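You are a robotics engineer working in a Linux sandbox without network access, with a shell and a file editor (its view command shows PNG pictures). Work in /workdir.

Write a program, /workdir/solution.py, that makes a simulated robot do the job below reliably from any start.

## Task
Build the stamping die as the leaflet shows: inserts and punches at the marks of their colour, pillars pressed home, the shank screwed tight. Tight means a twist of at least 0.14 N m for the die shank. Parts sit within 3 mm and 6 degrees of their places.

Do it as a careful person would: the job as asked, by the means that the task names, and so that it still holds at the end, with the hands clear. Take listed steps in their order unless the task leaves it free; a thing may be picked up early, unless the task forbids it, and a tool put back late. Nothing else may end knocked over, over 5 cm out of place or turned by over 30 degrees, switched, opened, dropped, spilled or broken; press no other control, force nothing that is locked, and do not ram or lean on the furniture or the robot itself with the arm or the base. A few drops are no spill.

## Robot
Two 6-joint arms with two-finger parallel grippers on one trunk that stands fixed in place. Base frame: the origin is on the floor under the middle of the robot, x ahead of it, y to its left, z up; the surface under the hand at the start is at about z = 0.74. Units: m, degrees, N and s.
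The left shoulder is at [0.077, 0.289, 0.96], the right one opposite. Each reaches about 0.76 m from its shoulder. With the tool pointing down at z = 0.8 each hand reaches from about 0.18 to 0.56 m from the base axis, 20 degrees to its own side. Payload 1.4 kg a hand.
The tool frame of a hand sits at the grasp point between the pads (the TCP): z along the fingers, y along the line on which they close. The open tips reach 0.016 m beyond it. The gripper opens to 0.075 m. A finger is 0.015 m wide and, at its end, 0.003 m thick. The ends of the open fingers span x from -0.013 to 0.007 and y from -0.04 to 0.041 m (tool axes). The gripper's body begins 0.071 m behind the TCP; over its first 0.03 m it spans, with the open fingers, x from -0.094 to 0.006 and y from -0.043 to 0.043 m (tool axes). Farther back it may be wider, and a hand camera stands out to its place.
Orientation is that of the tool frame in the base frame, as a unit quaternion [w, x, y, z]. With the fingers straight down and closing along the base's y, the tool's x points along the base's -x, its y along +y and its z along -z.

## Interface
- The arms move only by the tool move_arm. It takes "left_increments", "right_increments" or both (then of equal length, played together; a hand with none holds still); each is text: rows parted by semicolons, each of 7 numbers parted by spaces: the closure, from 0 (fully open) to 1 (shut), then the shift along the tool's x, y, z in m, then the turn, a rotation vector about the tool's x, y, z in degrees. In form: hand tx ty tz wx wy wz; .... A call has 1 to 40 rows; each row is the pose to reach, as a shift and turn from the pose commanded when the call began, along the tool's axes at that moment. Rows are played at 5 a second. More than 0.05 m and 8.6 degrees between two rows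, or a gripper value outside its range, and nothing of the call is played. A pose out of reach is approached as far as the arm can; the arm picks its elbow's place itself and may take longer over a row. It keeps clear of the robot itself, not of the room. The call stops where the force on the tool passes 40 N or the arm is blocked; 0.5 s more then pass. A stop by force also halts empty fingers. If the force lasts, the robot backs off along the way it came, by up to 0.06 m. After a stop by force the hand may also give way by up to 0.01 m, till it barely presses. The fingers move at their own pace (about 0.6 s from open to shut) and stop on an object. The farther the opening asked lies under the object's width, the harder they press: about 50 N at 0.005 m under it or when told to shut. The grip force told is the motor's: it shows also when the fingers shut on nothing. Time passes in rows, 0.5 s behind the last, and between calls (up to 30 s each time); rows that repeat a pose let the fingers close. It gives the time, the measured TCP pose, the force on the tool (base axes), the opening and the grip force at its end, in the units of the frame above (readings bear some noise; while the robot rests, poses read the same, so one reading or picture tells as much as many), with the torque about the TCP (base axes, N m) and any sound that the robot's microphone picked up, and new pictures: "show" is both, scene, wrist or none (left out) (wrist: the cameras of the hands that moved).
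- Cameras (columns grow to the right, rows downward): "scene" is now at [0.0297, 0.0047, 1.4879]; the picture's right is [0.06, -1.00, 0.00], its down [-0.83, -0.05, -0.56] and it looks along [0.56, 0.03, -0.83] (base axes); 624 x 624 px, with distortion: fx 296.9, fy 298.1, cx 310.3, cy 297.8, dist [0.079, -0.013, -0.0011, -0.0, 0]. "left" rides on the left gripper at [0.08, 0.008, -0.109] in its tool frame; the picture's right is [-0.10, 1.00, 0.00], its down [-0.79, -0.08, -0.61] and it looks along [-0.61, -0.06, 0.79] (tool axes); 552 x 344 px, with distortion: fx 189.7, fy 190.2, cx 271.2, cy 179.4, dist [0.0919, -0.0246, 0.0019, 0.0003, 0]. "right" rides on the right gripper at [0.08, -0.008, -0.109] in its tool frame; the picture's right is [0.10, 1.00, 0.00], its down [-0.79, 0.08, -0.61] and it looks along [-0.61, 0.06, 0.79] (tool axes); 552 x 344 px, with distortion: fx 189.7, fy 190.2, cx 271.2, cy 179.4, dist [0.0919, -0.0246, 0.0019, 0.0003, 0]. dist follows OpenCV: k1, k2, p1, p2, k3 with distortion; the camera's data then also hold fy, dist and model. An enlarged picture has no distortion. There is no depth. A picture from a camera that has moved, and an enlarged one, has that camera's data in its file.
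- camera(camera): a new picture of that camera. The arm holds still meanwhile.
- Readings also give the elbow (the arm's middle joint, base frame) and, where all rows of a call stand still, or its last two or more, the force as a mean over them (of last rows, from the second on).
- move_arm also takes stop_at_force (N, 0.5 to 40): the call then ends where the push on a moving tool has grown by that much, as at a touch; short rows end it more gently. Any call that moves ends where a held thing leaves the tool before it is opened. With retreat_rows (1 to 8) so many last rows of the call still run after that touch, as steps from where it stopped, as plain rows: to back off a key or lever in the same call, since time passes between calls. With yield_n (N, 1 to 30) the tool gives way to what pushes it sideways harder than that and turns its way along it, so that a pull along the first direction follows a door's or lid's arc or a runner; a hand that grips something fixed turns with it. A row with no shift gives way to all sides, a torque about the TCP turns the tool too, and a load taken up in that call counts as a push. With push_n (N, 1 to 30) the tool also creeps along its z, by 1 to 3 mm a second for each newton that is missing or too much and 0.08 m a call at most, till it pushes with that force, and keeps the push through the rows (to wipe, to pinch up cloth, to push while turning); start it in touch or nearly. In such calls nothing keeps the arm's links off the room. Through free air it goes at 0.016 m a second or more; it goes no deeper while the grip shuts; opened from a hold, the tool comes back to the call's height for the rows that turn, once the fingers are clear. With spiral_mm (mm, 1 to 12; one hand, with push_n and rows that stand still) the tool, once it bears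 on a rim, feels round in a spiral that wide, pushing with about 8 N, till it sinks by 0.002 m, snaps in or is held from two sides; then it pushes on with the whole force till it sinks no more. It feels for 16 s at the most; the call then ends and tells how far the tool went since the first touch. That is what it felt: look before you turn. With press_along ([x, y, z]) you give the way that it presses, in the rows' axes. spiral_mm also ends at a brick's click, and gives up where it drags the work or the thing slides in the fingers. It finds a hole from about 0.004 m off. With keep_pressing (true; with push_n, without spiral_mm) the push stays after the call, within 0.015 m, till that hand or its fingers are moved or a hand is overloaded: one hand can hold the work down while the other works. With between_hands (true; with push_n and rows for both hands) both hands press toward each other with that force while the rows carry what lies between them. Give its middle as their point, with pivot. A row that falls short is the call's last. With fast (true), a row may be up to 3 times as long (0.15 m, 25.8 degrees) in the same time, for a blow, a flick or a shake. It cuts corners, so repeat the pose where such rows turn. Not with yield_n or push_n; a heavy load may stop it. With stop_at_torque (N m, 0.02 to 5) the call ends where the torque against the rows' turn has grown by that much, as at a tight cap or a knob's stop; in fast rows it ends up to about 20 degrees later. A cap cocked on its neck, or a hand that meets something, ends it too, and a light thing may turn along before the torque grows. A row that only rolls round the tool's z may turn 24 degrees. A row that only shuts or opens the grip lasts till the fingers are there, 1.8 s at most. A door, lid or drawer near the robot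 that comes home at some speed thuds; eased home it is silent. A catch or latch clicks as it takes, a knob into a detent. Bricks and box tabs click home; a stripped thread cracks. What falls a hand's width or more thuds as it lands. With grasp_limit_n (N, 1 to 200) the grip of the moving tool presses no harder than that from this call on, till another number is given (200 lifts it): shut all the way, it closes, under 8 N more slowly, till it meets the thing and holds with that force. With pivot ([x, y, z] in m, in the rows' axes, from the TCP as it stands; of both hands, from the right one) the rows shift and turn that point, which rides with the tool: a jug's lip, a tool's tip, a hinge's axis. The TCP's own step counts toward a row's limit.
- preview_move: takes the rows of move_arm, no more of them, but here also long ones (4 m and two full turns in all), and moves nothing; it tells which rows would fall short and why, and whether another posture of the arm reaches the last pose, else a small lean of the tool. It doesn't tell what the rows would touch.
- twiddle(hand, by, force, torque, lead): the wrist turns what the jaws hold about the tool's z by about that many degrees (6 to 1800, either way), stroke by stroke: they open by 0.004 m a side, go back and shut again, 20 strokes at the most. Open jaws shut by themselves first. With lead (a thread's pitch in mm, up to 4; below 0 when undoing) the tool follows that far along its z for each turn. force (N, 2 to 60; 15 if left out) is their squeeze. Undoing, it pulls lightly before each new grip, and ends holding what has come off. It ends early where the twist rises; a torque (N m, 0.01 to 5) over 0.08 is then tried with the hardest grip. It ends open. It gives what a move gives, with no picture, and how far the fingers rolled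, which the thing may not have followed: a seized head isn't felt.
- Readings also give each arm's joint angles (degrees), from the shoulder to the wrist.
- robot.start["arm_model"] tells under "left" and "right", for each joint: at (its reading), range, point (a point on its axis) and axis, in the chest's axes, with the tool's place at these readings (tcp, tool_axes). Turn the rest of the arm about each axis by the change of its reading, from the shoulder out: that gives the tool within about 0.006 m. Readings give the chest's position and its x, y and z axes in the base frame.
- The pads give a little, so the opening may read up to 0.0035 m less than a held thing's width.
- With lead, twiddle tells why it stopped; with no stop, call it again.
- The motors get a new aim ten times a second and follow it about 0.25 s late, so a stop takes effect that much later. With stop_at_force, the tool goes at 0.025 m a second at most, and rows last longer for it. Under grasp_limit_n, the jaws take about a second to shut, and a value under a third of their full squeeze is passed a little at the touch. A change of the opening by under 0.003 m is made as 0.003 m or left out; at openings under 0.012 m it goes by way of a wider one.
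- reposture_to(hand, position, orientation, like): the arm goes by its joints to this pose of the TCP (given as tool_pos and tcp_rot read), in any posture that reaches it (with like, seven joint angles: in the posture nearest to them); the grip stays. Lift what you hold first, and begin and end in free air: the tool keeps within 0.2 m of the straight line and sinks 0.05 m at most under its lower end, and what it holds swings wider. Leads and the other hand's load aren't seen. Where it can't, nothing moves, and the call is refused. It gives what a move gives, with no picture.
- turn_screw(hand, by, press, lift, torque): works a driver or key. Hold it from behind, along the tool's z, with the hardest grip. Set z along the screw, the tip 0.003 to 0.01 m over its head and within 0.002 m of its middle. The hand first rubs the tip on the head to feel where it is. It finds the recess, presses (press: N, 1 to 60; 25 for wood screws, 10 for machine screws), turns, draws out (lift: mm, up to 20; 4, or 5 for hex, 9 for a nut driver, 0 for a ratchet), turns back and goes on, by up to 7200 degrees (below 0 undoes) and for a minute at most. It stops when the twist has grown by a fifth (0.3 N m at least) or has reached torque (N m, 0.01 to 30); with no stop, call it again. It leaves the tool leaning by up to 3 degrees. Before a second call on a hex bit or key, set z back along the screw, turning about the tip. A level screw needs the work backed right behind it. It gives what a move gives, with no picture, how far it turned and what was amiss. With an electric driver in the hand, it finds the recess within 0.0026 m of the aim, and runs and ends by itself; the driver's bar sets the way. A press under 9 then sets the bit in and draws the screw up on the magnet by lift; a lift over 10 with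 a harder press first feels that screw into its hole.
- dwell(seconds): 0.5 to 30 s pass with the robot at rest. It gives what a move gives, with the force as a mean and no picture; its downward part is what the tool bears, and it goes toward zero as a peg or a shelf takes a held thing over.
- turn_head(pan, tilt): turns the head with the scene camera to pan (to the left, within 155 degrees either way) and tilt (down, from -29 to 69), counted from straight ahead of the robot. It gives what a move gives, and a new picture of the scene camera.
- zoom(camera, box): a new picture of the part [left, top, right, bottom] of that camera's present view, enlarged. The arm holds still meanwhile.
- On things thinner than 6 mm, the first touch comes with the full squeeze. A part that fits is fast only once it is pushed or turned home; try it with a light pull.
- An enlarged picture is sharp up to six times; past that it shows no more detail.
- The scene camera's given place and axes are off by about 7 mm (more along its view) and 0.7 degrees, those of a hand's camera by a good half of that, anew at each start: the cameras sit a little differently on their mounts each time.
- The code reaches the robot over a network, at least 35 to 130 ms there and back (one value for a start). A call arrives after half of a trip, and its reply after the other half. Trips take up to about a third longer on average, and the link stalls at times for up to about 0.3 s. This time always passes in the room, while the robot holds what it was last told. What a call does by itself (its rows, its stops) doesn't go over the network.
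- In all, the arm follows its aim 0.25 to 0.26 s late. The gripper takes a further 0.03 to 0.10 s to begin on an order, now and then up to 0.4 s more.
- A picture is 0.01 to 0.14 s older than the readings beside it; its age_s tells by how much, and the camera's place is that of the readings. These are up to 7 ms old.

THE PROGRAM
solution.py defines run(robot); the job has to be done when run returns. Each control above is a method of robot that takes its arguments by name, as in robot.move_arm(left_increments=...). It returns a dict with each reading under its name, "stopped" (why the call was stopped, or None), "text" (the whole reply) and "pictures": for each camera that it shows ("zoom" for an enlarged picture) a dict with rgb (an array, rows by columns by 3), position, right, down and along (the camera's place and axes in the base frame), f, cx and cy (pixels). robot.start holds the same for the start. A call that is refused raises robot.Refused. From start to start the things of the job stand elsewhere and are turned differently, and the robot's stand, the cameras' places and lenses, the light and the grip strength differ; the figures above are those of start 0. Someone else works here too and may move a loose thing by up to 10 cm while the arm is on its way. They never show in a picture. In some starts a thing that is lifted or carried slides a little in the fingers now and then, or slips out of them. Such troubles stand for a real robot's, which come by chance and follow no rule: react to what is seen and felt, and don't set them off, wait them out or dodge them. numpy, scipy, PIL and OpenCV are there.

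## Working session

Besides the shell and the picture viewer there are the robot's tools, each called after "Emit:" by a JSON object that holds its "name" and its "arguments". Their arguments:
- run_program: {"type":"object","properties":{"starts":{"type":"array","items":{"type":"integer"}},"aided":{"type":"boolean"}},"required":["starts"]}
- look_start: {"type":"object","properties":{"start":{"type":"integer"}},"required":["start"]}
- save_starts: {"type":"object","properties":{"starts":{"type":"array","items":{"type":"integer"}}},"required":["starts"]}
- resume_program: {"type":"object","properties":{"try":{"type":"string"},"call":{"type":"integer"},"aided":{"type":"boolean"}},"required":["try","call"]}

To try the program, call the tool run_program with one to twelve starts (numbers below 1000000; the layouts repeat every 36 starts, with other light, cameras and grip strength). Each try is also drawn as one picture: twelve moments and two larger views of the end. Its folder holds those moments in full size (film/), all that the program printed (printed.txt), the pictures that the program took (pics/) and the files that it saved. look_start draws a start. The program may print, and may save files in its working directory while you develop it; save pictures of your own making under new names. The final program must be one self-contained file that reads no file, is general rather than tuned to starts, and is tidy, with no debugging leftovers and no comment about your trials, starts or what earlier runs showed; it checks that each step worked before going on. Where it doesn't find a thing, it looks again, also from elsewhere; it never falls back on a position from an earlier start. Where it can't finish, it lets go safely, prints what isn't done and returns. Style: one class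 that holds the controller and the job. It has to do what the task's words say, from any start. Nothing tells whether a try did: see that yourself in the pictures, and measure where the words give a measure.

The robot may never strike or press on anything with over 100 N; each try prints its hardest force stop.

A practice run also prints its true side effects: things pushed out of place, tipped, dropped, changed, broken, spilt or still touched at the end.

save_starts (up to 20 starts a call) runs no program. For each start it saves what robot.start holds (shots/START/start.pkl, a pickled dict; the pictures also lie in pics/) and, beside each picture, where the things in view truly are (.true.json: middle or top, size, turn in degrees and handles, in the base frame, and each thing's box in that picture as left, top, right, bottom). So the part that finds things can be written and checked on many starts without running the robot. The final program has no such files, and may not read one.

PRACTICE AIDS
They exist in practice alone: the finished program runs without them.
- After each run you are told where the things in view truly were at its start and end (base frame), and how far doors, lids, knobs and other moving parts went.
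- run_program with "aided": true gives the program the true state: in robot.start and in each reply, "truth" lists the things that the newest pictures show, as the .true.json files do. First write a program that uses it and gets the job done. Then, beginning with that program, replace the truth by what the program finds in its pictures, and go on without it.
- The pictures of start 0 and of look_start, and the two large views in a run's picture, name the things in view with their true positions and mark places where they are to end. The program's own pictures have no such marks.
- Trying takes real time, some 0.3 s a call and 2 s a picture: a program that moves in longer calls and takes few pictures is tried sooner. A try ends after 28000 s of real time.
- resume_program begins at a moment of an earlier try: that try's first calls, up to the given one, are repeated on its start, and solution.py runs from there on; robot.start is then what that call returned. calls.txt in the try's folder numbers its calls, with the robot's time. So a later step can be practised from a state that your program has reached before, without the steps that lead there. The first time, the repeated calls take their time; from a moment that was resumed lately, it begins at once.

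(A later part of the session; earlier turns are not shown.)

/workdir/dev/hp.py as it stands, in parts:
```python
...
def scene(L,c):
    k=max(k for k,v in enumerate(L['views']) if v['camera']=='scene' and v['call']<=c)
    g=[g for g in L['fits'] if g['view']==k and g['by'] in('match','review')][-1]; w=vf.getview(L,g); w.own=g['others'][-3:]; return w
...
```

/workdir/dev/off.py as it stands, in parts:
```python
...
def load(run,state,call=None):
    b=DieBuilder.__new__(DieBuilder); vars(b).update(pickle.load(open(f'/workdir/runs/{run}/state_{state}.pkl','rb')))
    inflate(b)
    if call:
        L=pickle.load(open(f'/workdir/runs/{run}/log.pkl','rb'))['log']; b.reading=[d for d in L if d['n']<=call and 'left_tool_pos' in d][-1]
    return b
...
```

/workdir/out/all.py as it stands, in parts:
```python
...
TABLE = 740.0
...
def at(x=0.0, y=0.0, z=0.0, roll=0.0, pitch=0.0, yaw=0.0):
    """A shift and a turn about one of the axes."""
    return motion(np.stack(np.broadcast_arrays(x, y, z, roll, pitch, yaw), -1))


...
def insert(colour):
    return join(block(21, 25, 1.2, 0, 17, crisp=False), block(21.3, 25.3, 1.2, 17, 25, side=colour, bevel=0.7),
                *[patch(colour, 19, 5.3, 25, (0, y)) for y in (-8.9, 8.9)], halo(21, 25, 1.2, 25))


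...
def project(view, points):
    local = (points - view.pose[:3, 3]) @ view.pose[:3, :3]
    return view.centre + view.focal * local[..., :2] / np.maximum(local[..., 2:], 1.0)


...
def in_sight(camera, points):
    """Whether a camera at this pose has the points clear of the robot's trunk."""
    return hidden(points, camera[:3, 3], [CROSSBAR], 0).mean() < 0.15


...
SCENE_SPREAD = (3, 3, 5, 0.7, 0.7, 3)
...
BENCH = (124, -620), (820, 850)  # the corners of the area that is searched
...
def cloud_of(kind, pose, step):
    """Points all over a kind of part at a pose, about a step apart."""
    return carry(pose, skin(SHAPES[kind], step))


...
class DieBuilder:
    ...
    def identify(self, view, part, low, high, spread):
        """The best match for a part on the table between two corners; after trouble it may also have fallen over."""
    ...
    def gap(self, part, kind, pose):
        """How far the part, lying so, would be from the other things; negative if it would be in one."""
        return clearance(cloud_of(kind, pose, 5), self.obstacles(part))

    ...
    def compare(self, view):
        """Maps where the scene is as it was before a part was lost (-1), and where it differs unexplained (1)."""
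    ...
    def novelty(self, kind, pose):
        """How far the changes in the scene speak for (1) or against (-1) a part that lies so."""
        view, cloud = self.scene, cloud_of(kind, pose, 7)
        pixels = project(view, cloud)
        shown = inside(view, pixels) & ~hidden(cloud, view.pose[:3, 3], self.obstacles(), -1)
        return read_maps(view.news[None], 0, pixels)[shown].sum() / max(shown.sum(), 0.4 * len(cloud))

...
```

```bash
cd /workdir; cat src/f_handle.py
```

```text
    # ---- planning grips

    def handiest(self, hand, stops, opening, obstacles, needed, push=0.0):
        """Of several series of tool poses the easiest that keeps clear: its cost and its index."""
        joints = self.joints_for(hand, stops)
        costs = strain(joints).max(1)
        costs += min(self.failures, 2) * self.random.random(len(stops))  # a new try goes another way
        points, best = self.hand_skin(hand, opening), (np.inf, None)
        for index in np.argsort(costs):
            if costs[index] >= best[0]:
                break
            room = self.room(hand, joints[index], points, obstacles, TABLE - 12, push)
            if room > needed:
                best = min(best, (costs[index] + max(1 - room / (4 * needed), 0), index), key=lambda option: option[0])
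        return best

    def plan(self, part, source=None, target=None, stances=None):
        """The easiest way to take a part from where it is, or from a source, and to fit it at a target; else None."""
        how, fitting, obstacles, plans = HANDLING[part.kind], HANDLING[part.name], self.obstacles(part), []
        source = part.pose if source is None else source
        push = 0 if how.short else PRESS[2] if part.name == "pillar" else 1.5 * fitting.push
        if target is not None:
            skews = [skew for skew in how.skews if skew != 90 or part.name in RACKED]
            stances = stances or itertools.product(how.tilts, skews)
            target = target @ at(yaw=fitting.turns) @ inv(SHAPES[part.kind].rest)
            target = at(z=np.linspace(how.short, fitting.rise, 3)) @ target[:, None]
        for hand, (tilt, skew) in itertools.product(self.arms, stances or itertools.product(ANY_TILT, how.skews)):
            poses = grips(part.kind, tilt, skew)
            if carry(poses[0], PALM_SKIN)[:, 2].min() < 2.5:
                continue
            takes = (source @ poses)[:, None]
            takes = np.concatenate([at(z=part.draw()) @ takes, backed(takes, np.linspace(0, APPROACH, 3))], 1)
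            leaves = takes if target is None else target @ poses[0]
            least = [strain(self.joints_for(hand, stops)).max(1).min() for stops in (takes, leaves)]
            plans.append(Record(hand=hand, takes=takes, leaves=leaves, poses=poses, twist=at(),
                                span=how.across if skew == 90 else how.width,
                                cost=(tilt / 35) ** 2 + 1.5 * (skew == 90 and target is not None),
                                bound=least[0] if target is None else sum(least)))
        best = None
        for plan in sorted(plans, key=lambda plan: plan.cost + plan.bound):
            if plan.cost + plan.bound >= (best.cost if best else np.inf):
                break
            cost, leave = 0, 0
            if target is not None:
                cost, leave = self.handiest(plan.hand, plan.leaves, plan.span, obstacles, 0.5, push)
            for margin in (9, 5):
                plan.opening = min(plan.span + 2 * margin, OPEN)
                more, take = self.handiest(plan.hand, plan.takes, plan.opening, obstacles, 2.5)
                if take is not None:
                    break
            plan.cost += cost + more + (9 - margin) / 4
            if plan.cost < (best.cost if best else np.inf):
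                best, plan.grip = plan, plan.poses[take]
                plan.turn = at(yaw=fitting.turns[leave] - how.turns[take])
        return best

    # ---- taking hold

    def see_perched(self, view, part, kind, pose):
        """The match, near a pose, for a part that rests in or on other things."""
        fit = align(view, [(SHAPES[kind], pose)], self.obstacles(part) + view.own, pose @ at(z=HANDLING[kind].height),
                    (3.5, 3.5, 1.5, 0.5, 0.5, 1))
        return Record(kind=kind, pose=fit.move @ pose, support=fit.support)

    def find_closely(self, hand, part):
        """Corrects the part's pose with the hand's camera, and makes sure that it is about where it was."""
        view = self.look(hand, corners_of([body(part)]), 18)
        kind, pose = part.kind, part.pose
        if part.state == "loose":
            fit = self.spot(view, part, 22)
        else:
            fit = self.see_perched(view, part, kind, pose)
            fit = fit if fit.support > 0.35 else None
        if fit:
            part.kind, part.pose = fit.kind, fit.pose
        elif part is not self.shoe and (part.state == "loose" or self.failures > 1):
            part.lose(pose)
        part.just_seen = bool(fit)
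        if not fit or fit.kind != kind or np.abs(vector_of(inv(pose) @ fit.pose)).max() > 10:
            raise Trouble(f"the {part.name} is not where it was")

    def approach(self, hand, part, grip, opening):
        """Looks at the part closely and brings the hand, so far open, above a pose given in the part's frame."""
        arm, above = self.arms[hand], backed(part.pose @ grip, APPROACH)
        self.use(hand)
        arm.opening = OPEN
        direct = (in_sight(above @ arm.eye, corners_of([body(part)]))
                  and self.room(hand, self.joints_for(hand, above), self.hand_skin(hand), self.obstacles()) > 4)
        if direct:
            self.travel(hand, above)
        elif not self.visit(hand, part.pose[:3, 3], (0, 0, 190)):
            raise Trouble(f"there is no view of the {part.name}")
        self.find_closely(hand, part)
        if part.state == "loose" and not self.failures:
            self.check_ground(hand, part.pose[:3, 3])
        arm.opening = opening
        if not direct:
            self.travel(hand, backed(part.pose @ grip, APPROACH))

    def settle(self, hand, goal, within, point=(0, 0, 0)):
        """Repeats a move until a point of the tool is about that near its goal, asking a little less each time."""
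        for leeway in (1, 1.2, 1.5, 2, 2.5):
            if norm(self.miss(hand, goal, point) * [1, 1, 0.5]) < within * leeway:
                break
            self.glide(hand, goal)

    def holds(self, hand):
        return -5.5 < self.width(hand) - self.arms[hand].span < 3

    def clasp(self, hand, part, span):
        """Shuts the fingers and makes sure that they have the part, which is that wide between them."""
        self.arms[hand].span = span
        self.set_opening(hand, 0)
        if part.state == "propped" and self.width(hand) > 7:  # it may lie otherwise than it seemed to
            self.arms[hand].span = self.width(hand) + 1
        if not self.holds(hand):
            raise Trouble(f"the fingers missed the {part.name}")

    def grasp(self, part, plan):
        """Closes the fingers on the part."""
        hand, arm, how = plan.hand, self.arms[plan.hand], HANDLING[part.kind]
        self.approach(hand, part, plan.twist @ plan.grip, plan.opening + abs(heading(plan.twist)) * 0.7)
        part.pose = part.pose @ plan.twist
        goal = part.pose @ plan.grip
        if slack(self.joints_for(hand, at(z=[0, part.draw()]) @ goal)).min() < -3:
            raise Trouble(f"the {part.name} is too far off for this grip")
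        self.glide(hand, backed(goal, how.depth + 6), 10)
        part.just_seen = False
        self.glide(hand, goal, 6)
        self.settle(hand, goal, 1.3)
        off = vector_of(inv(goal) @ self.tool(hand)) * [1, 0, 1, 0, 1, 0]
        if norm(off[:3]) > 5:
            raise Trouble(f"the fingers do not get down to the {part.name}")
        self.clasp(hand, part, plan.span)
        if part.state == "racked":
            part.home = part.pose
        arm.held, arm.grip, arm.snags = part, inv(plan.grip @ motion(off)), 0
        part.traces, self.heard = [], ""

    def lift(self, hand):
        """Draws the held part straight up until it is free."""
        part = self.arms[hand].held
        self.glide(hand, at(z=part.draw()) @ self.tool(hand), 6, HANDLING[part.kind].weight * UP)

    def see_grip(self, hand, view, jarred=False):
        """Measures how the held part sits between the fingers; it may have slid down, or turned if it was jarred."""
        arm, tool = self.arms[hand], self.tool(hand, view.source)
        spread, fits = (2, 0.7, 2, 0.5, 5 if jarred else 1.5, 0.5), []
        for drop in np.arange(0, max(HANDLING[arm.held.kind].depth - 6, 13), 6):
            pose = at(z=-drop) @ tool @ arm.grip
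            fit = align(view, [(SHAPES[arm.held.kind], pose)], view.own, tool @ at(z=10), spread)
            fits.append((fit.support - (drop > 0) * 0.06, fit.move @ pose))
        support, pose = max(fits, key=lambda fit: fit[0])
        if support < 0.35:
            raise Trouble(f"the {arm.held.name} is not seen in the fingers")
        arm.grip = inv(tool) @ pose

    def release(self, hand, rise):
        """Lets go of the part where it is and draws the hand up."""
        arm = self.arms[hand]
        self.lean(hand, np.zeros(3))
        part, pose = arm.held, self.tool(hand)
        part.pose, arm.held = pose @ arm.grip, None
        self.set_opening(hand, arm.span + SLACK)
        self.glide(hand, at(z=rise) @ pose, 9)

    def lean(self, hand, force):
        """Changes the force on what the tool touches, staying where it is."""
        rows = int(norm(force - self.arms[hand].force) / 3) + 1
        self.follow(hand, np.tile(self.joints(hand), (rows, 1)), force, False)

    # ---- moving things about the bench

    def free_places(self, hand, part, reserved):
        """For one spot after another, those handy for the hand first, the poses where the part stands clear of all."""
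        spots = np.stack(np.meshgrid(*[np.arange(low, high, 20) for low, high in zip(*BENCH)]), -1).reshape(-1, 2)
        costs = np.abs(norm(spots - SHOULDERS[hand][:2], axis=1) - 400) + 0.25 * norm(spots - part.pose[:2, 3], axis=1)
        costs += 30 * min(self.failures, 3) * self.random.random(len(spots))
        points, obstacles = skin(SHAPES[part.kind], 10), self.obstacles(part) + list(reserved)
        for spot in spots[np.argsort(costs)[:1200]]:
            poses = at(*spot, TABLE, yaw=np.arange(0, 360, 30))
            poses = poses[self.inland(carry(poses, points)) > 20]
            poses = [pose for pose in poses if clearance(carry(pose, points), obstacles, 35) >= 28]
            if poses:
                yield np.array(poses)

    def landing(self, hand, reserved=(), suits=lambda pose: True):
        """A free place that suits, at which the hand can stand the part that it holds."""
        arm = self.arms[hand]
        for places in itertools.islice(self.free_places(hand, arm.held, reserved), 150):
            for lean in HANDLING[arm.held.kind].leans:
                poses = places @ inv(arm.grip @ at(pitch=lean) if lean else arm.grip)
                stops = at(z=[0, 25]) @ poses[:, None]
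                easy = np.flatnonzero(strain(self.joints_for(hand, stops)).max(1) < 2.5)
                while len(easy):
                    _, best = self.handiest(hand, stops[easy], arm.span, self.obstacles(), 1.0)
                    if best is None:
                        break
                    if suits(places[easy[best]]):
                        return poses[easy[best]]
                    easy = np.delete(easy, best)
        raise Trouble(f"there is no place to set the {arm.held.name} down")

    def shoves(self, part):
        """Ways to move a part with a fingertip: a plate towed by an end hole, anything else pushed from behind.

        Each has the tip's place in the part's frame, its direction, and the part's poses on the way, a STRIDE apart.
        """
        lengths = STRIDE * np.arange(1, 20)
        if part.kind in PLATES:
            for end, bearing in itertools.product((0, 180), range(-100, 101, 20)):
                hole = at(yaw=end) @ at(POSTS[1])
                towed = [part.pose @ hole]
                way = at(yaw=heading(towed[0]) + bearing)[:3, 0]
                for length in lengths:
                    drawbar = TRAIL * towed[-1][:3, 0] + STRIDE * way
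                    towed.append(at(*(towed[0][:3, 3] + length * way), yaw=bearing_of(drawbar)))
                yield hole[:3, 3] + (HANDLING[part.kind].height - 4) * UP, way, np.array(towed[1:]) @ at(POSTS[0])
            return
        shape = SHAPES[part.kind], at()
        middle = (corners_of([shape]).min(0) + corners_of([shape]).max(0)) / 2
        for back in at(yaw=np.arange(0, 360, 30))[:, :3, 0]:
            tip = next(tip for tip in middle + np.arange(0, 200, 2)[:, None] * back if clearance(tip, [shape]) > 10)
            way = unit(-part.pose[:3, :3] @ back * [1, 1, 0])
            yield np.r_[tip[:2], 4], way, at(*((lengths[:, None] - 6) * way).T) @ part.pose

    def plan_shove(self, hand, part):
        """The shortest shove to where the part can be gripped: the tool in its frame, the shift, and where it ends."""
        points, obstacles, options = skin(SHAPES[part.kind], 10), self.obstacles(part), []
        shore, gap = min(self.inland(carry(part.pose, points)), 10), min(self.gap(part, part.kind, part.pose) - 1, 5)
        for tip, way, poses in self.shoves(part):
            clear = itertools.takewhile(lambda cloud: clearance(cloud, obstacles) > gap and self.inland(cloud) >= shore,
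                                        carry(poses, points))
            options += [(count, tip, way, poses) for count in range(3, len(list(clear)) + 1, 2)]
        yaws, tilts = np.array(list(itertools.product(range(0, 360, 15), range(-10, 56, 5)))).T
        for count, tip, way, poses in sorted(options, key=lambda option: option[0]):
            if self.plan(part, poses[count - 1]) and self.plan(part, poses[count - 3]):
                hooks, shift = at(*tip) @ pointing(yaws, tilts) @ at(1.5, 0, -FINGER[0, 0]), count * STRIDE * way
                starts = part.pose @ hooks
                stops = np.stack([starts, backed(starts, APPROACH), at(*shift / 2) @ starts, at(*shift) @ starts], 1)
                _, best = self.handiest(hand, stops, 0, obstacles, 2.5, 4)
                if best is not None:
                    return hooks[best], shift, poses[count - 1]
        part.lose(part.pose)
        raise Trouble(f"the {part.name} cannot be reached")

    def shove(self, part):
        """Moves a part that no hand can grip where it lies, with the shut fingertips."""
        hand = self.nearest_hand(part.pose)
        hook, shift, end = self.plan_shove(hand, part)
        self.approach(hand, part, hook, 0)
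        push = 3.0 * (part.kind in PLATES)
        for hop in HOPS[:5]:
            goal = part.pose @ at(*np.multiply(hop, 1.5)) @ hook
            self.glide(hand, at(z=12) @ goal, force=np.zeros(3))
            self.settle(hand, at(z=12) @ goal, 1.0)
            part.just_seen = False
            self.glide(hand, goal, 4, -0.7 * push * UP, False)
            if self.miss(hand, goal)[2] < 3:
                break
        self.lean(hand, push * (unit(shift) - UP))
        self.glide(hand, at(*shift) @ goal, 5, free=False)
        self.lean(hand, np.zeros(3))
        self.glide(hand, at(z=30) @ self.tool(hand), 5)
        part.traces = []
        part.lose(end)
        self.review()
        if part.pose is None:
            self.hunt(part)

    def twists(self, part):
        """Turns, the least first, that the closing fingers can give a part: about its upright axis, or toward level."""
        points, obstacles, how = skin(SHAPES[part.kind], 10), self.obstacles(part), HANDLING[part.kind]
        yield at()
        if part.state == "propped":
            pinch, level = at(z=how.height - how.depth / 2), vector_of(inv(part.pose) @ upright(part.pose))
            yield from pinch @ motion(np.outer((0.5, 1), level)) @ inv(pinch)
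        for yaw in (15, -15, 30, -30, 50, -50)[:6 if part.name == "guide" else 4 * ("insert" in part.name)]:
            if clearance(carry(part.pose @ at(yaw=np.linspace(0, yaw, 5)), points), obstacles) > 2:
                yield at(yaw=yaw)

    def plan_pickup(self, part):
        """Any way to pick the part up, or None."""
        for twist in [] if part.pose is None else self.twists(part):
            plan = self.plan(part, part.pose @ twist)
            if plan:
                plan.twist = twist
                return plan
        return None

    def pick_up(self, part):
        """Lifts a part with any grip, after a shove if need be; gives the hand."""
        plan = self.plan_pickup(part)
        if plan is None:
            self.shove(part)
            plan = self.plan_pickup(part)
        if plan is None:
            raise Trouble(f"the {part.name} cannot be reached")
        self.grasp(part, plan)
        self.lift(plan.hand)
        return plan.hand

    def take(self, part, **purpose):
        """Lifts a part with a grip that serves the purpose, after moving it to where there is one; gives the plan."""
        plan = self.plan(part, **purpose)
        if plan is None and part.state != "racked":
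            self.set_down(self.pick_up(part), suits=lambda pose: all(
                self.plan(part, pose @ at(yaw=yaw), **purpose) for yaw in (-5, 5)))
            plan = self.plan(part, **purpose)
        if plan is None:
            raise Trouble(f"there is no way to take the {part.name}")
        self.grasp(part, plan)
        self.lift(plan.hand)
        return plan

    def put_away(self, hand):
        """Returns the held part to the rack, or puts it on a free place of the bench."""
        arm = self.arms[hand]
        part, best = arm.held, None
        self.withdraw(hand)
        if part.kind in RACKED:
            self.see_grip(hand, self.look(hand, corners_of([self.held_body(hand)]), 30), True)
            goals = part.home @ at(yaw=HANDLING[part.kind].turns) @ inv(arm.grip)
            _, best = self.handiest(hand, at(z=[0, DRAW]) @ goals[:, None], arm.span, self.obstacles(), 0.5)
        if best is None:
            self.set_down(hand)
            return
        self.travel(hand, at(z=DRAW) @ goals[best])
        goal = self.enter(hand, goals[best], RACK_TOP - RACKED[part.kind])
        if goal is None:
            raise Trouble(f"the {part.name} does not go back into the rack")
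        self.glide(hand, goal, 5, free=False)
        self.release(hand, DRAW)
        part.pose, part.state = part.home, "racked"

    def set_down(self, hand, reserved=(), suits=lambda pose: True):
        """Stands the held part on a free place of the bench that suits, and lets go."""
        arm = self.arms[hand]
        part, goal = arm.held, self.landing(hand, reserved, suits)
        self.travel(hand, at(z=25) @ goal)
        self.glide(hand, at(z=-3) @ goal, 5, -UP, False)
        self.release(hand, max(corners_of([(SHAPES[part.kind], goal @ arm.grip)])[:, 2].max() - goal[2, 3] + 25, 25))
        part.pose, part.state = levelled(part.pose), "loose"

    def let_go(self, hand):
        """As a last resort, lowers the held part over free ground until it rests on something, and lets go."""
        arm = self.arms[hand]
        part = arm.held
        self.withdraw(hand)
        with suppress(Trouble):
            self.travel(hand, at(z=25) @ self.landing(hand))
        pose = self.tool(hand)
        gap = carry(pose, self.hand_skin(hand, arm.span))[:, 2].min() - TABLE - 3
        path = self.line(hand, pose, at(z=-gap) @ pose, 5)
        for joints in itertools.takewhile(lambda joints: slack(joints) > 0, path):
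            self.follow(hand, joints[None], free=False)
            if self.miss(hand, self.tool(hand, joints))[2] > 6:
                break
        self.release(hand, 25)
        part.lose(part.pose)

    def turn_over(self, part):
        """Gives a fallen part a quarter turn and stands it on the bench."""
        after, rest = FALLS[part.kind].after, SHAPES[part.kind].rest
        plan = self.take(part, stances=RIGHTING)
        arm = self.arms[plan.hand]
        arm.grip = arm.grip @ inv(plan.turn) @ rest @ inv(SHAPES[after].rest)
        part.kind = after
        self.set_down(plan.hand)

    def shoe_way(self):
        """Where both hands reach the shoe well, with the ground swept on the way and what stands on it."""
        start = self.shoe.pose
        spots = np.vstack([start[:2, 3], list(itertools.product(range(260, 420, 10), range(-130, 130, 10)))])
        left, right = (norm(spots - shoulder[:2], axis=1) for shoulder in SHOULDERS.values())
        excesses = (right - 415) / 15, (left - 440) / 30, (295 - spots[:, 0]) / 20
        costs = sum(np.maximum(excess, 0) ** 2 for excess in excesses)
        costs += norm(spots - start[:2, 3], axis=1) / 150 + 0.5 * (np.arange(len(spots)) > 0)
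        foot = carry(start, outline(196, 92, 0))
        others = {part: cloud_of(part.kind, part.pose, 10) for part in self.known() if part is not self.shoe}
        best = Record(cost=np.inf)
        for index in np.argsort(costs):
            if costs[index] >= best.cost:
                break
            target = at(*(spots[index] - start[:2, 3])) @ start
            end = carry(target, outline(196, 92, 0))
            swept = solid(np.vstack([ring + z * UP for ring in (foot, end) for z in (0, 150)])), at()
            berth = block(196, 92, 0, 0, 150), target
            blocking = [part for part, cloud in others.items() if clearance(cloud, [swept], 14) < 14
                        or clearance(cloud, [berth], 60) < (22 if part.state == "loose" else 55)]
            cost = costs[index] + 1.2 * len(blocking)
            if cost < best.cost and all(part.state == "loose" for part in blocking) and self.inland(end) > 5:
                best = Record(cost=cost, target=target, blocking=blocking, swept=swept)
        if best.cost == np.inf:
            raise Trouble("there is no room for the shoe within reach")
        return best

    def slide_shoe(self, way):
        """Clears the way, grips the shoe by the ridge between its slots and drags it."""
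        for part in way.blocking:
            self.set_down(self.pick_up(part), [way.swept])
        plan, shift = self.plan(self.shoe, target=way.target), (way.target - self.shoe.pose)[:3, 3]
        if plan is None:
            raise Trouble("the shoe is out of reach")
        hand, plan.opening = plan.hand, 2 * SLOTS[1] - 3.5
        self.grasp(self.shoe, plan)
        start, drag = self.tool(hand), 5 * unit(shift) + 6 * UP
        self.lean(hand, drag)
        self.glide(hand, at(*shift) @ start, 7, free=False)
        self.release(hand, 40)

    def bring_shoe(self):
        """Slides the shoe, which is too heavy to lift, until it stands where both hands reach it."""
        for near_enough in (8, 20, 20, 30):
            self.retrieve()
            way = self.shoe_way()
            if norm((way.target - self.shoe.pose)[:3, 3]) < near_enough:
                break
            self.slide_shoe(way)
            self.review()
```

```bash
cd /workdir; cat src/g_job.py; ls runs | tail -12
```

```text
    # ---- fitting parts to the die

    def assembly(self):
        return [self.shoe] + [part for part in self.parts if part.state == "fitted"]

    def place_die(self, pose):
        for part in self.assembly():
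            part.pose = levelled(pose) @ part.seat

    def see_die(self, view, others, leave_out=None):
        """The shoe's pose as the view shows it, from a match of the shoe and all that is on it."""
        bodies = [body(part) for part in self.assembly() if part is not leave_out]
        fit = align(view, bodies, others + view.own, self.shoe.pose @ at(z=40), DIE_SPREAD)
        if fit.support < 0.35:
            raise Trouble("the die is not seen where it was")
        seen = fit.move @ self.shoe.pose
        self.place_die(seen)
        return seen

    def look_at_die(self, hand, part_body):
        return self.look(hand, np.vstack([corners_of([part_body]), carry(self.shoe.pose, outline(170, 80, 0, 24))]), 4)

    def sight_seat(self, hand, seat, jarred):
        """Holds the part over its seat, a plate beside it, and looks at both; gives the tool's pose at the seat."""
        arm = self.arms[hand]
        shape, how = SHAPES[arm.held.kind], HANDLING[arm.held.kind]
        sides = np.array([-72, 72] if arm.held.kind in PLATES else [0])
        poses = at(z=how.rise) @ self.shoe.pose @ seat @ at(y=sides) @ inv(arm.grip)
        self.travel(hand, poses[strain(self.joints_for(hand, poses)).argmin()])
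        view = self.look_at_die(hand, self.held_body(hand))
        self.see_grip(hand, view, jarred)
        return self.see_die(view, [(shape, self.tool(hand, view.source) @ arm.grip)]) @ seat @ inv(arm.grip)

    def enter(self, hand, goal, height):
        """Takes the held part past a rim that it meets at that height above its goal.

        While the part lands on the rim, it hops to places round about. Gives the goal that led in, or None.
        """
        arm = self.arms[hand]
        depth, point = min(height, 11), arm.grip[:3, 3]
        ahead = unit(goal[:3, 0] * [1, 1, 0])
        for count, (along, across) in enumerate(HOPS):
            aim = at(*(along * ahead + across * np.cross(UP, ahead))) @ goal
            inner = aim @ self.raised(hand, height - depth)
            if count:
                above = inner @ self.raised(hand, self.miss(hand, inner, point)[2] + 3)
                self.glide(hand, above, 5, free=False)
                self.settle(hand, above, 0.9, point)
            self.glide(hand, inner, 4, free=False)
            miss = self.miss(hand, inner, point)
            if miss[2] < (depth + HANDLING[arm.held.kind].proud - 0.5) / 2 and norm(miss[:2]) < 5:
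                return aim
        return None

    def raised(self, hand, height):
        """The move of the tool that raises the held part along its own axis."""
        grip = self.arms[hand].grip
        return grip @ at(z=height) @ inv(grip)

    def lower(self, hand, goal, short):
        """Takes the held part down past all rims to its seat, or so far short of it; tells if it got there."""
        arm = self.arms[hand]
        how, point = HANDLING[arm.held.kind], arm.grip[:3, 3]
        if norm(self.miss(hand, goal)[:2]) > 20:
            self.glide(hand, goal @ self.raised(hand, how.rise))
        for gap in (8, 3):
            above = goal @ self.raised(hand, how.rims[0] - how.seat + gap)
            self.glide(hand, above, 9)
        self.settle(hand, above, 0.9, point)
        for rim in [rim for rim in how.rims if rim > how.seat + short]:
            if rim != how.rims[0]:
                self.glide(hand, goal @ self.raised(hand, rim - how.seat + 2), 7, free=False)
            goal = self.enter(hand, goal, rim - how.seat)
            if goal is None:
                return False
        self.glide(hand, goal @ self.raised(hand, short), 7, free=False)
        return True

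    def press(self, hand, goal):
        """Pushes the held part onto its seat, a pillar harder and harder until it snaps in; tells if it is there."""
        arm = self.arms[hand]
        how, point = HANDLING[arm.held.kind], arm.grip[:3, 3]
        self.lean(hand, -how.push * UP)
        if arm.held.kind != "pillar":
            return self.miss(hand, goal, point)[2] < how.proud + 1.5
        for push in PRESS:
            if "snap" not in self.heard and norm(self.miss(hand, goal, point)[:2]) < 7:
                self.lean(hand, -push * UP)
        return "snap" in self.heard

    def mount(self, hand, seat, short=0):
        """Carries the held part to its seat and lets it go there."""
        part = self.arms[hand].held
        how, part.seat = HANDLING[part.kind], seat
        for tries in range(4 if part.name in RACKED else 3):
            goal = self.sight_seat(hand, seat, tries > 0)
            if self.lower(hand, goal, short) and (short or self.press(hand, goal)):
                break
            self.glide(hand, goal @ self.raised(hand, how.rise), force=how.weight * UP, free=False)
        else:
            raise Trouble(f"the {part.kind} does not go in")
        part.state = "fitted"
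        self.release(hand, min(how.rise, 45))
        part.pose = self.shoe.pose @ seat

    def seated(self, hand, part, proud, least=0.33):
        """Whether a part is seen at its seat, or at most so far above it; else notes that it is stuck or lost."""
        self.set_opening(hand, OPEN)
        part.state = "fitted"
        view = self.look_at_die(hand, body(part))
        shoe = self.see_die(view, [body(part)], part)
        others = [(SHAPES[other.kind], shoe @ other.seat) for other in self.assembly() if other is not part] + view.own
        shape, seat, fits = SHAPES[part.kind], shoe @ part.seat, []
        for rise, spread in [(0, (0.5, 0.5, 3, 0.4, 0.4, 0.4))] + [(rise, (1.5, 1.5, 4, 2, 4, 1)) for rise in (8, 18)]:
            pose = seat @ at(z=rise)
            fit = align(view, [(shape, pose)], others, pose, spread)
            fits.append((fit.support - (rise > 0) * 0.18, fit.move @ pose))
            if fit.support > 0.6:
                break
        support, pose = max(fits, key=lambda fit: fit[0])
        if support < least:
            part.lose(part.pose)
        elif (corners_of([(shape, pose)]) - corners_of([(shape, seat)]))[:, 2].max() > proud:
            part.state, part.pose = "stuck", self.shoe.pose @ inv(shoe) @ pose
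        return part.state == "fitted"

    def seated_aslant(self, hand, part, proud, least=0.33):
        """The same, seen from one side."""
        seat = self.shoe.pose @ part.seat
        part.pose = seat if part.pose is None else part.pose
        self.visit(hand, seat[:3, 3] + HANDLING[part.kind].height * UP, (self.random.uniform(-80, 80), 10, 190))
        return self.seated(hand, part, proud, least)

    def inspect(self, hand, part, proud):
        if not self.seated(hand, part, proud) and not self.seated_aslant(hand, part, proud):
            raise Trouble(f"the {part.name} is not at its seat")

    def seat_for(self, kind):
        """Where the next part of a kind belongs, in the shoe's frame."""
        fitted = sum(part.kind == kind for part in self.assembly())
        if kind == "guide":
            return at(0, SLOTS[fitted], HANDLING[kind].seat)
        along = POSTS[fitted] if ORDER.count(kind) == 2 else self.stations.get(kind.split()[0], 0)
        return at(along, 0, HANDLING[kind].seat)

    def next_part(self, name):
        """The nearest part of that name that is not fitted yet."""
        spares = [part for part in self.parts if part.name == name and part.state != "fitted"]
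        if all(part.pose is None for part in spares):
            self.seek(spares)
        spares = [part for part in spares if part.pose is not None]
        if not spares:
            raise Trouble(f"no {name} is to be found")
        return min(spares, key=lambda part: norm(part.pose[:3, 3] - self.shoe.pose[:3, 3]))

    def mount_fallen(self, part, seat):
        """Takes a part of the rack from where it lies straight to its seat, with the hand leaning; gives the hand."""
        kind, rest = part.kind, SHAPES[part.kind].rest
        plan = self.take(part, target=self.shoe.pose @ seat, stances=RIGHTING)
        arm = self.arms[plan.hand]
        part.kind, arm.grip = part.name, arm.grip @ rest
        try:
            self.mount(plan.hand, seat @ plan.turn, HANDLING[kind].short)
        finally:
            if arm.held and part.state != "fitted" and "snap" not in self.heard:
                part.kind, arm.grip = kind, arm.grip @ inv(rest)
        self.visit(plan.hand, part.pose[:3, 3] + HANDLING[part.kind].height * UP, (0, 0, 190))
        return plan.hand

    def fit_part(self, count):
        """Fits the part that has this many before it in the leaflet's order."""
        if count and not self.failures and ORDER[count].split()[-1] != ORDER[count - 1].split()[-1]:
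            self.review()
        self.retrieve(ORDER[count])
        if len(self.assembly()) > count + 1:
            return
        if self.failures and not count:
            self.bring_shoe()
        part, seat = self.next_part(ORDER[count]), self.seat_for(ORDER[count])
        while part.kind in FALLS and part.name not in RACKED:
            self.turn_over(part)
        if part.kind in FALLS:
            hand = self.mount_fallen(part, seat)
        else:
            plan = self.take(part, target=self.shoe.pose @ seat)
            hand = plan.hand
            self.mount(hand, seat @ plan.turn)
        self.inspect(hand, part, HANDLING[part.kind].proud)

    def fell_in(self, part, place):
        """Whether a lost part, thought to be at a place, is seen at its seat or in the rack if either is near."""
        hand, how = self.nearest_hand(at(*place)), HANDLING[part.name]
        if part.seat is not None and norm(place - (self.shoe.pose @ part.seat)[:2, 3]) < 12:
            part.kind = part.name
            self.use(hand)
            self.seated_aslant(hand, part, how.proud, 0.55)
        elif part.home is not None and norm(place - part.home[:2, 3]) < 20:
            self.use(hand)
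            self.set_opening(hand, OPEN)
            self.visit(hand, part.home[:3, 3] + how.height / 2 * UP, (self.random.uniform(-40, 40), 10, 220))
            view = self.look(hand, corners_of([(SHAPES[part.name], part.home)]), 18)
            if self.see_perched(view, part, part.name, part.home).support > 0.5:
                part.kind, part.pose, part.state = part.name, part.home, "racked"
        return part.pose is not None

    def hunt(self, part):
        """Looks for a lost part: at its seat, in the rack, on the bench, on or in other things."""
        if self.fell_in(part, part.traces[0]):
            return
        fit = self.find_fallen(part)
        if fit and not self.fell_in(part, fit.pose[:2, 3]):
            part.kind, part.pose, part.state = fit.kind, fit.pose, fit.state

    def retrieve(self, wanted=None):
        """Looks again at stuck parts, hunts lost ones (without trouble only the wanted) and clears propped ones."""
        for part in self.parts:
            if part.state == "stuck":
                self.seated_aslant(self.nearest_hand(part.pose), part, HANDLING[part.kind].proud)
            if part.pose is None and part.traces and (self.failures or part.name == wanted):
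                self.hunt(part)
            if part.state == "propped":
                self.put_away(self.pick_up(part))

    # ---- screwing the shank

    def stroke(self, hand, shank):
        """Joints, 2 degrees apart, for the longest clockwise turn that the hand can make round the shank."""
        yaws = np.arange(0, -720, -2)
        joints = self.joints_for(hand, shank.pose @ at(z=2, yaw=yaws) @ grips("shank", 0)[0])
        limits = np.flatnonzero(slack(joints) < 6)
        longest = np.diff(limits).argmax()
        path = joints[limits[longest] + 1:limits[longest + 1]]
        if len(path) < 30:
            raise Trouble("the shank is out of reach")
        return path

    def twist(self, hand):
        return self.reading[hand + "_torque"][2]

    def turn_shank(self, hand, shank, path, loads):
        """Grips the shank, turns it through one stroke or until it is tight, and lets go; adds to the loads felt."""
        self.follow(hand, path[1:7:2])
        idle = [self.twist(hand)]
        self.clasp(hand, shank, HANDLING["shank"].width)
        place = 5
        while place < len(path) - 1 and not tight(loads):
            easy = max(loads[-3:]) < 0.08
            step = min(9 if easy else 1, len(path) - 1 - place)
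            place += step
            self.follow(hand, path[place:place - step:-3][::-1], -3 * UP, False)
            loads.append(self.twist(hand) - np.median(idle[-5:]))
            if easy and loads[-1] < 0.08:
                idle.append(self.twist(hand))
        self.lean(hand, np.zeros(3))
        self.set_opening(hand, 44)

    def tighten(self):
        """Screws the shank down stroke by stroke until the twist has risen."""
        if self.failures:
            self.fit_part(len(ORDER) - 1)
        shank = next(part for part in self.parts if part.kind == "shank")
        hand = self.nearest_hand(shank.pose)
        self.use(hand)
        path = self.stroke(hand, shank)
        self.travel(hand, at(z=40) @ self.tool(hand, path[len(path) // 6]))
        self.inspect(hand, shank, HANDLING["shank"].proud)
        path, loads = self.stroke(hand, shank), [0.0]
        self.arms[hand].opening = 44
        self.glide(hand, self.tool(hand, path[len(path) // 6]))
        self.follow(hand, path[len(path) // 6::-3])
        for _ in range(1 + 900 // len(path)):
            self.turn_shank(hand, shank, path, loads)
            if tight(loads):
                break
            self.follow(hand, path[::-3])
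        else:
            raise Trouble("the shank does not come tight")
        self.withdraw(hand)
        self.inspect(hand, shank, 3.5)

059_start54
059_start56
059_start61
059_start95
060_start188
060_start192
060_start199
060_start90
060_start92
060_start93
060_start94
060_start97
```

```bash
cd /workdir; dev/tg 060_start192 345 470 190; ls runs/060_start192 | head -50; cat dev/hp.py
```

```text
[347 t647 f322] press spring True '' 2.0 [-1.2 -0.1 0.1]
[352 t652 f324] seated spring True [ 0. 0.1 -1. -0. -0. 0. ] s0.80
[352 t652 f324] == STEP fit_part 9 True fail 0
[358 t675 f326] find_closely spring [222.7 -63.2 741.3] [0.89, 0.89]
[359 t675 f326] !! check_ground something new is in the way
[359 t675 f326] TROUBLE something new is in the way.
[366 t688 f331] review [] [] [-1.2 1.4 -1.9 0.3 0.1 0.3] s0.81 5
[370 t702 f332] !! find_closely the spring is not where it was
[370 t702 f332] TROUBLE the spring is not where it was.
[377 t715 f339] review ['spring'] [] [-0. 0.8 -1.9 0.3 0.1 0. ] s0.80 7
[377 t715 f339] leads spring [[223.0, -63.0]]
[386 t737 f401] PROP propped lying spring [157. -94. 741.] tilt 74 1.03
[386 t737 f401] PROP propped lying spring [159. -32. 745.] tilt 31 1.02
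[386 t737 f401] hunt spring loose None 62 true []
[417 t842 f419] seek ['spring'] 18
[417 t842 f419] TROUBLE no spring is to be found.
[423 t852 f426] review ['spring'] [] [-0.1 0.9 -2. 0.3 0.1 -0. ] s0.80 7
[423 t852 f426] leads spring [[223.0, -63.0]]
[431 t873 f486] PROP propped lying spring [159. 32. 747.] tilt 8 1.01
[431 t873 f486] PROP propped lying spring [161. 14. 808.] tilt 4 0.8
[431 t873 f486] hunt spring loose None 60 true []
[462 t978 f506] seek ['spring'] 20
[462 t978 f506] TROUBLE no spring is to be found.
[468 t988 f513] review ['spring'] [] [ 0.1 0.9 -1.9 0.3 0. -0. ] s0.80 7
[468 t988 f513] leads spring [[223.0, -63.0]]
calls.txt
film
film.png
log.pkl
pics
printed.txt
solution.py
state_121.pkl
state_144.pkl
state_165.pkl
state_184.pkl
state_212.pkl
state_241.pkl
state_276.pkl
state_297.pkl
state_324.pkl
state_352.pkl
state_377.pkl
state_423.pkl
state_44.pkl
state_468.pkl
state_513.pkl
state_558.pkl
state_603.pkl
state_648.pkl
state_693.pkl
state_738.pkl
state_783.pkl
state_822.pkl
state_825.pkl
state_95.pkl
trace.txt
"""offline hunts: hp.py RUN:statecall ... (state written before a hunt)"""
import sys; sys.path.insert(0,'/workdir/dev')
import vf,off,lib,time,re
from lib import *
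import harness; lib.align=harness._align; harness.tr=lambda *a:None
NF=2
def scene(L,c):
    k=max(k for k,v in enumerate(L['views']) if v['camera']=='scene' and v['call']<=c)
    g=[g for g in L['fits'] if g['view']==k and g['by'] in('match','review')][-1]; w=vf.getview(L,g); w.own=g['others'][-3:]; return w
def patch(b):
    for p in b.parts:
        if not hasattr(p,'traces'): p.traces=[] if p.last is None or p.pose is not None else [p.last[:2,3]]
        p.just_seen=False
    if not isinstance(b.clutter,list): b.clutter=[b.clutter*(k in(4,5,7)) for k in range(8)]
def case(run,c):
    b=off.load(run,c); L=vf.load(run); V=[]; T=open(f'/workdir/runs/{run}/trace.txt').readlines()
    line=next(l for l in T if '] hunt' in l and int(l[1:].split()[0])>=c); end=int(line[1:].split()[0])
    for k,v in enumerate(L['views']):
        if c<v['call']<=end and v['camera']!='scene':
            if not any(g['view']==k and g['by']=='match' for g in L['fits']): continue
            g=[g for g in L['fits'] if g['view']==k and g['by']=='match'][-1]; w=vf.getview(L,g); w.own=g['others'][-3:]
            if len(V)<3: V.append(w)
    patch(b)
    if getattr(b,'before',None) is None:
        c0=int(next(l for l in T if 'STEP bring_shoe' in l)[1:].split()[0]); b0=off.load(run,c0)
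        b.before=scene(L,c0); b.before.things=[(p.kind,p.pose) for p in b0.parts if p.pose is not None]
    b.compare(scene(L,c))
    p=next(p for p in b.parts if p.pose is None and p.traces)
    return b,p,V,line
if __name__=='__main__':
  ims=[]
  for a in sys.argv[1:]:
    run,c=a.split(':'); b,p,V,line=case(run,int(c)); t=time.time(); b.failures=1
    f=b.identify(b.scene,p,*BENCH,SCENE_SPREAD); leads=b.leads(p)
    F=sorted(b.fallen_fits(V,p,leads[0]),key=lambda f:-f.merit)
    print(a,len(V),round(time.time()-t),'s',re.sub(r'array| +',' ',line.split('true')[-1])[:90].strip(),'leads',np.round(leads).tolist(),'SCENE',f and (f.kind,grounded(f.pose,b.scene)[:2,3].round(),round(float(f.merit),2)))
    for f in F[:NF]: print('   ',f.state,f.kind,corners_of([(SHAPES[f.kind],f.pose)]).mean(0).round(),'tilt',round(np.degrees(np.arccos(f.pose[2,2]))),round(f.merit,2),'nov',round(b.novelty(f.kind,f.pose),2),flush=True)
    for v in V[1:2]:
        if F: ims.append(label(cv2.resize(crop(draw(v,[(SHAPES[F[0].kind],F[0].pose)],b.obstacles()+v.own),v,[(SHAPES[F[0].kind],F[0].pose)],2,90),(400,330)),a[4:]))
    o=b.scene.rgb//2; o[b.scene.news>0]=(255,0,0); o[b.scene.news==0]+=60; cv2.imwrite(f'/workdir/out/n{sys.argv.index(a)}.png',o[:,:,::-1])
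  sheet(ims,5)
```

```bash
cd /workdir; cat > dev/t1.py <<'E'
import sys; sys.path.insert(0,'/workdir/dev')
import hp,vf,off
from lib import *
run='060_start192'
b=off.load(run,377); L=vf.load(run)
v=hp.scene(L,377); v0=hp.scene(L,366)
b.compare(v)
p=next(p for p in b.parts if p.pose is None and p.traces)
print(p.traces,[ (q.name,q.state,None if q.pose is None else q.pose[:3,3].round()) for q in b.parts if q.state!='fitted'])
px=project(v,np.array([[221,-144,750.]]))[0].astype(int); print(px)
def cr(im): return im[px[1]-150:px[1]+110,px[0]-250:px[0]+150]
o=v.rgb//2; o[v.news>0]=(255,0,0); o[v.news==0]+=60
bs=cv2.resize(b.before.smooth,v.rgb.shape[1::-1]); bs=np.uint8(np.clip(bs*(255 if bs.max()<2 else 1),0,255))
im=np.vstack([np.hstack([cr(bs),cr(v0.rgb)]),np.hstack([cr(v.rgb),cr(o)])])
cv2.imwrite('out/m.png',cv2.resize(im,None,fx=1.5,fy=1.5)[:,:,::-1])
b.failures=2
pose=at(221,-144,TABLE)
print('nov',b.novelty('spring',pose),'in_sight',in_sight(v.pose,cloud_of('spring',pose,7)),'gap',b.gap(p,'spring',pose))
print(b.identify(v,p,*BENCH,SCENE_SPREAD))
E
python3 dev/t1.py
```

```text
[array([222.65, -63.22])] [('leaflet', 'fixed', array([642.,  65., 740.])), ('rack', 'fixed', array([ 489., -190.,  740.])), ('shoe', 'loose', array([353.,  17., 740.])), ('top plate', 'loose', array([544., 110., 740.])), ('holder', 'loose', array([404., 360., 740.])), ('spring', 'loose', None), ('bush', 'loose', array([ 421., -138.,  740.])), ('bush', 'loose', array([ 356., -279.,  740.])), ('red punch', 'racked', array([ 489., -232.,  745.])), ('yellow punch', 'racked', array([ 489., -148.,  745.])), ('blue punch', 'racked', array([ 489., -274.,  745.])), ('grey punch', 'racked', array([ 489., -190.,  745.])), ('shank', 'racked', array([ 489., -316.,  763.]))]
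[1174  477]
nov -1.0 in_sight True gap 25.0
None
```

View /workdir/out/m.png

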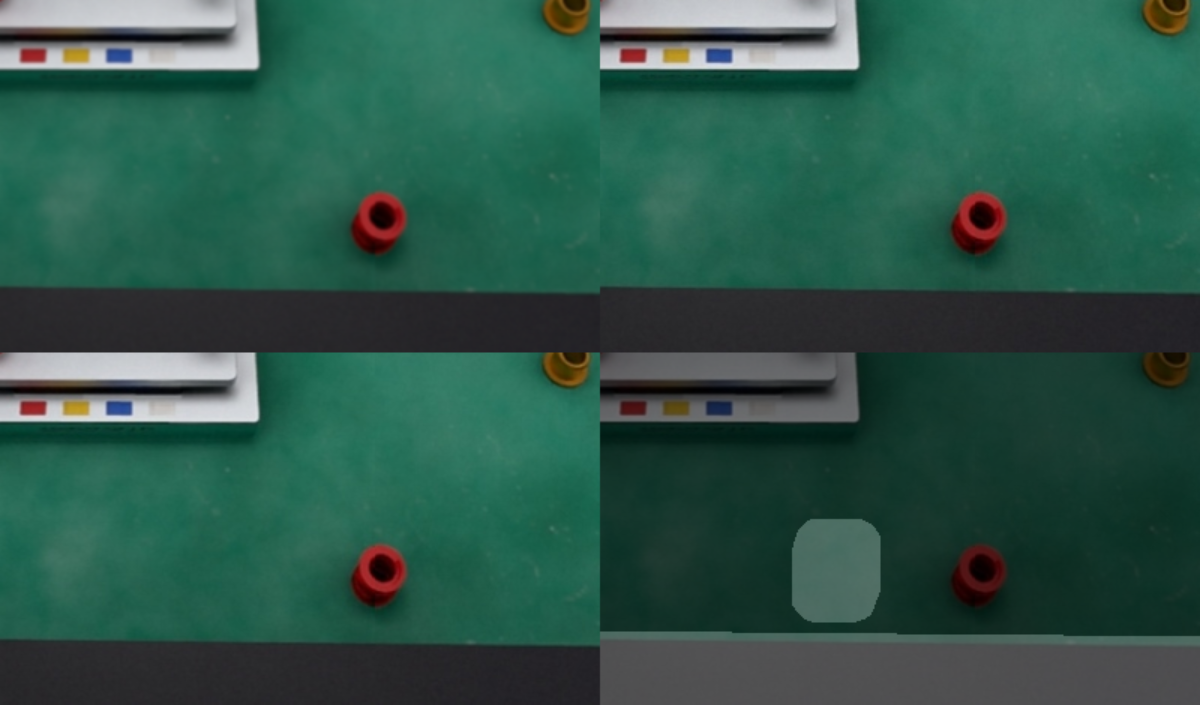

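```bash
cd /workdir; dev/tg 060_start94 520 700 200
```

```text
[521 t934 f429] seated red punch True [ 0.2 0.1 0.2 -0.1 0. 0. ] s0.80
[521 t934 f429] == STEP fit_part 14 True fail 0
[523 t938 f430] find_closely yellow punch [ 491.3 -199.4 743.5] [0.82]
[527 t944 f430] grasp yellow punch w 18.3
[530 t950 f433] see_grip [-3.8 -0. -0.2 0. 0.7 -0. ] s0.94 [-5.8 -0. -4.9 -0. 0.4 0. ] s0.95 [-1.1 0.4 -0.9 -0. -0.4 0. ] s0.39
[538 t961 f434] press yellow punch True '' 4.0 [ 0.1 -0.2 -0.7]
[543 t966 f436] seated yellow punch True [ 0.2 0.3 0.9 -0.2 0.2 0. ] s0.82
[543 t966 f436] == STEP fit_part 15 True fail 0
[546 t977 f437] find_closely blue punch [ 493.5 -329. 743.2] [0.82]
[549 t981 f437] grasp blue punch w 18.3
[552 t990 f437] !! play stopped in row 5 (right hand): the held thing left the tool; the commanded pose is now the measured one
[552 t990 f437] TROUBLE stopped in row 5 (right hand): the held thing left the tool; the commanded pose is now the measured one.
[553 t991 f437] regain right False
[559 t1001 f447] review [] [('blue punch on its face', ([ 604., -148.]))] [-1.8 0.6 1.2 0.2 0.3 -0.1] s0.68 10
[562 t1012 f455] !! find_closely the blue punch is not where it was
[562 t1012 f455] TROUBLE the blue punch is not where it was.
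[568 t1023 f457] review [] [('blue punch on its side', ([ 599., -149.]))] [ 0. -0.5 1.2 0.2 0.3 -0. ] s0.68 2
[571 t1033 f466] !! find_closely the blue punch is not where it was
[571 t1033 f466] TROUBLE the blue punch is not where it was.
[577 t1044 f468] review [] [('blue punch on its face', ([ 603., -148.]))] [-0. -0.4 1. 0.2 0.3 0. ] s0.68 2
[580 t1054 f475] !! find_closely the blue punch is not where it was
[580 t1054 f475] TROUBLE the blue punch is not where it was.
[586 t1065 f477] review [] [('blue punch on its side', ([ 599., -150.]))] [ 0. -0.5 1.1 0.2 0.3 0. ] s0.68 2
[589 t1074 f485] find_closely blue punch on its side [ 598.5 -149.7 741.2] [0.52, 0.52, 0.5, 0.51, 0.53, 0.52, 0.51, 0.46]
[593 t1081 f485] !! grasp the fingers missed the blue punch
[593 t1081 f485] TROUBLE the fingers missed the blue punch.
[601 t1093 f488] review [] [('blue punch on its side', ([ 601., -147.]))] [-0. -0.4 1. 0.2 0.3 -0. ] s0.68 3
[604 t1103 f496] find_closely blue punch on its side [ 597.8 -149.4 741.9] [0.53, 0.48, 0.48, 0.5, 0.52, 0.52, 0.52, 0.49]
[609 t1110 f496] !! grasp the fingers missed the blue punch
[609 t1110 f496] TROUBLE the fingers missed the blue punch.
[617 t1123 f499] review [] [('blue punch on its side', ([ 601., -148.]))] [ 0. -0.4 0.9 0.2 0.3 0. ] s0.68 3
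[620 t1133 f508] find_closely blue punch on its side [ 600. -150.4 740.3] [0.54, 0.53, 0.53, 0.54, 0.53, 0.54, 0.5, 0.53, 0.49]
[625 t1140 f508] !! grasp the fingers missed the blue punch
[625 t1140 f508] TROUBLE the fingers missed the blue punch.
[633 t1152 f511] review [] [('blue punch on its side', ([ 601., -149.]))] [ 0. -0.5 1.1 0.2 0.3 -0. ] s0.68 3
[636 t1162 f518] !! find_closely the blue punch is not where it was
[636 t1162 f518] TROUBLE the blue punch is not where it was.
[642 t1173 f520] review [] [('blue punch on its face', ([ 604., -151.]))] [-0. -0.5 1.1 0.2 0.4 -0. ] s0.68 2
[645 t1183 f528] find_closely blue punch on its face [ 603.8 -149.4 740.6] [0.55, 0.53, 0.53, 0.53, 0.49, 0.49, 0.49, 0.5]
[650 t1191 f528] grasp blue punch on its face w 18.0
[651 t1192 f528] landing blue punch on its face [ 424. -480. 740.] [-20. 45. 94. 46. 27. 99.]
[659 t1213 f535] find_closely blue punch on its face [ 420.9 -477.1 736.8] [0.58, 0.59, 0.59, 0.51, 0.54, 0.54, 0.53]
[664 t1220 f535] grasp blue punch on its face w 18.0
[669 t1235 f538] see_grip [ 0.8 0.1 0.1 -0. 0.2 0. ] s0.82 [-3.9 0.3 -3.5 -0.1 0. 0.1] s0.84 [ 3.5 -0.3 1.8 0. -0.1 -0. ] s0.44
[684 t1256 f541] seated blue punch True [-0.2 -0.4 1.2 0.3 -0.1 0.2] s0.80
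[684 t1256 f541] == STEP fit_part 16 True fail 8
[686 t1261 f542] find_closely grey punch [ 491.3 -240.4 742.8] [0.68]
[689 t1265 f542] grasp grey punch w 18.3
[692 t1272 f545] see_grip [-1.8 0. -0.1 0. 0.9 -0.1] s0.97 [-3.3 -0.1 -4.8 0.1 0.6 -0.1] s0.92 [ 1.2 0.7 1. -0. 0.3 -0.1] s0.49
[699 t1281 f546] press grey punch True '' 4.0 [-0.7 0.7 0.6]
```

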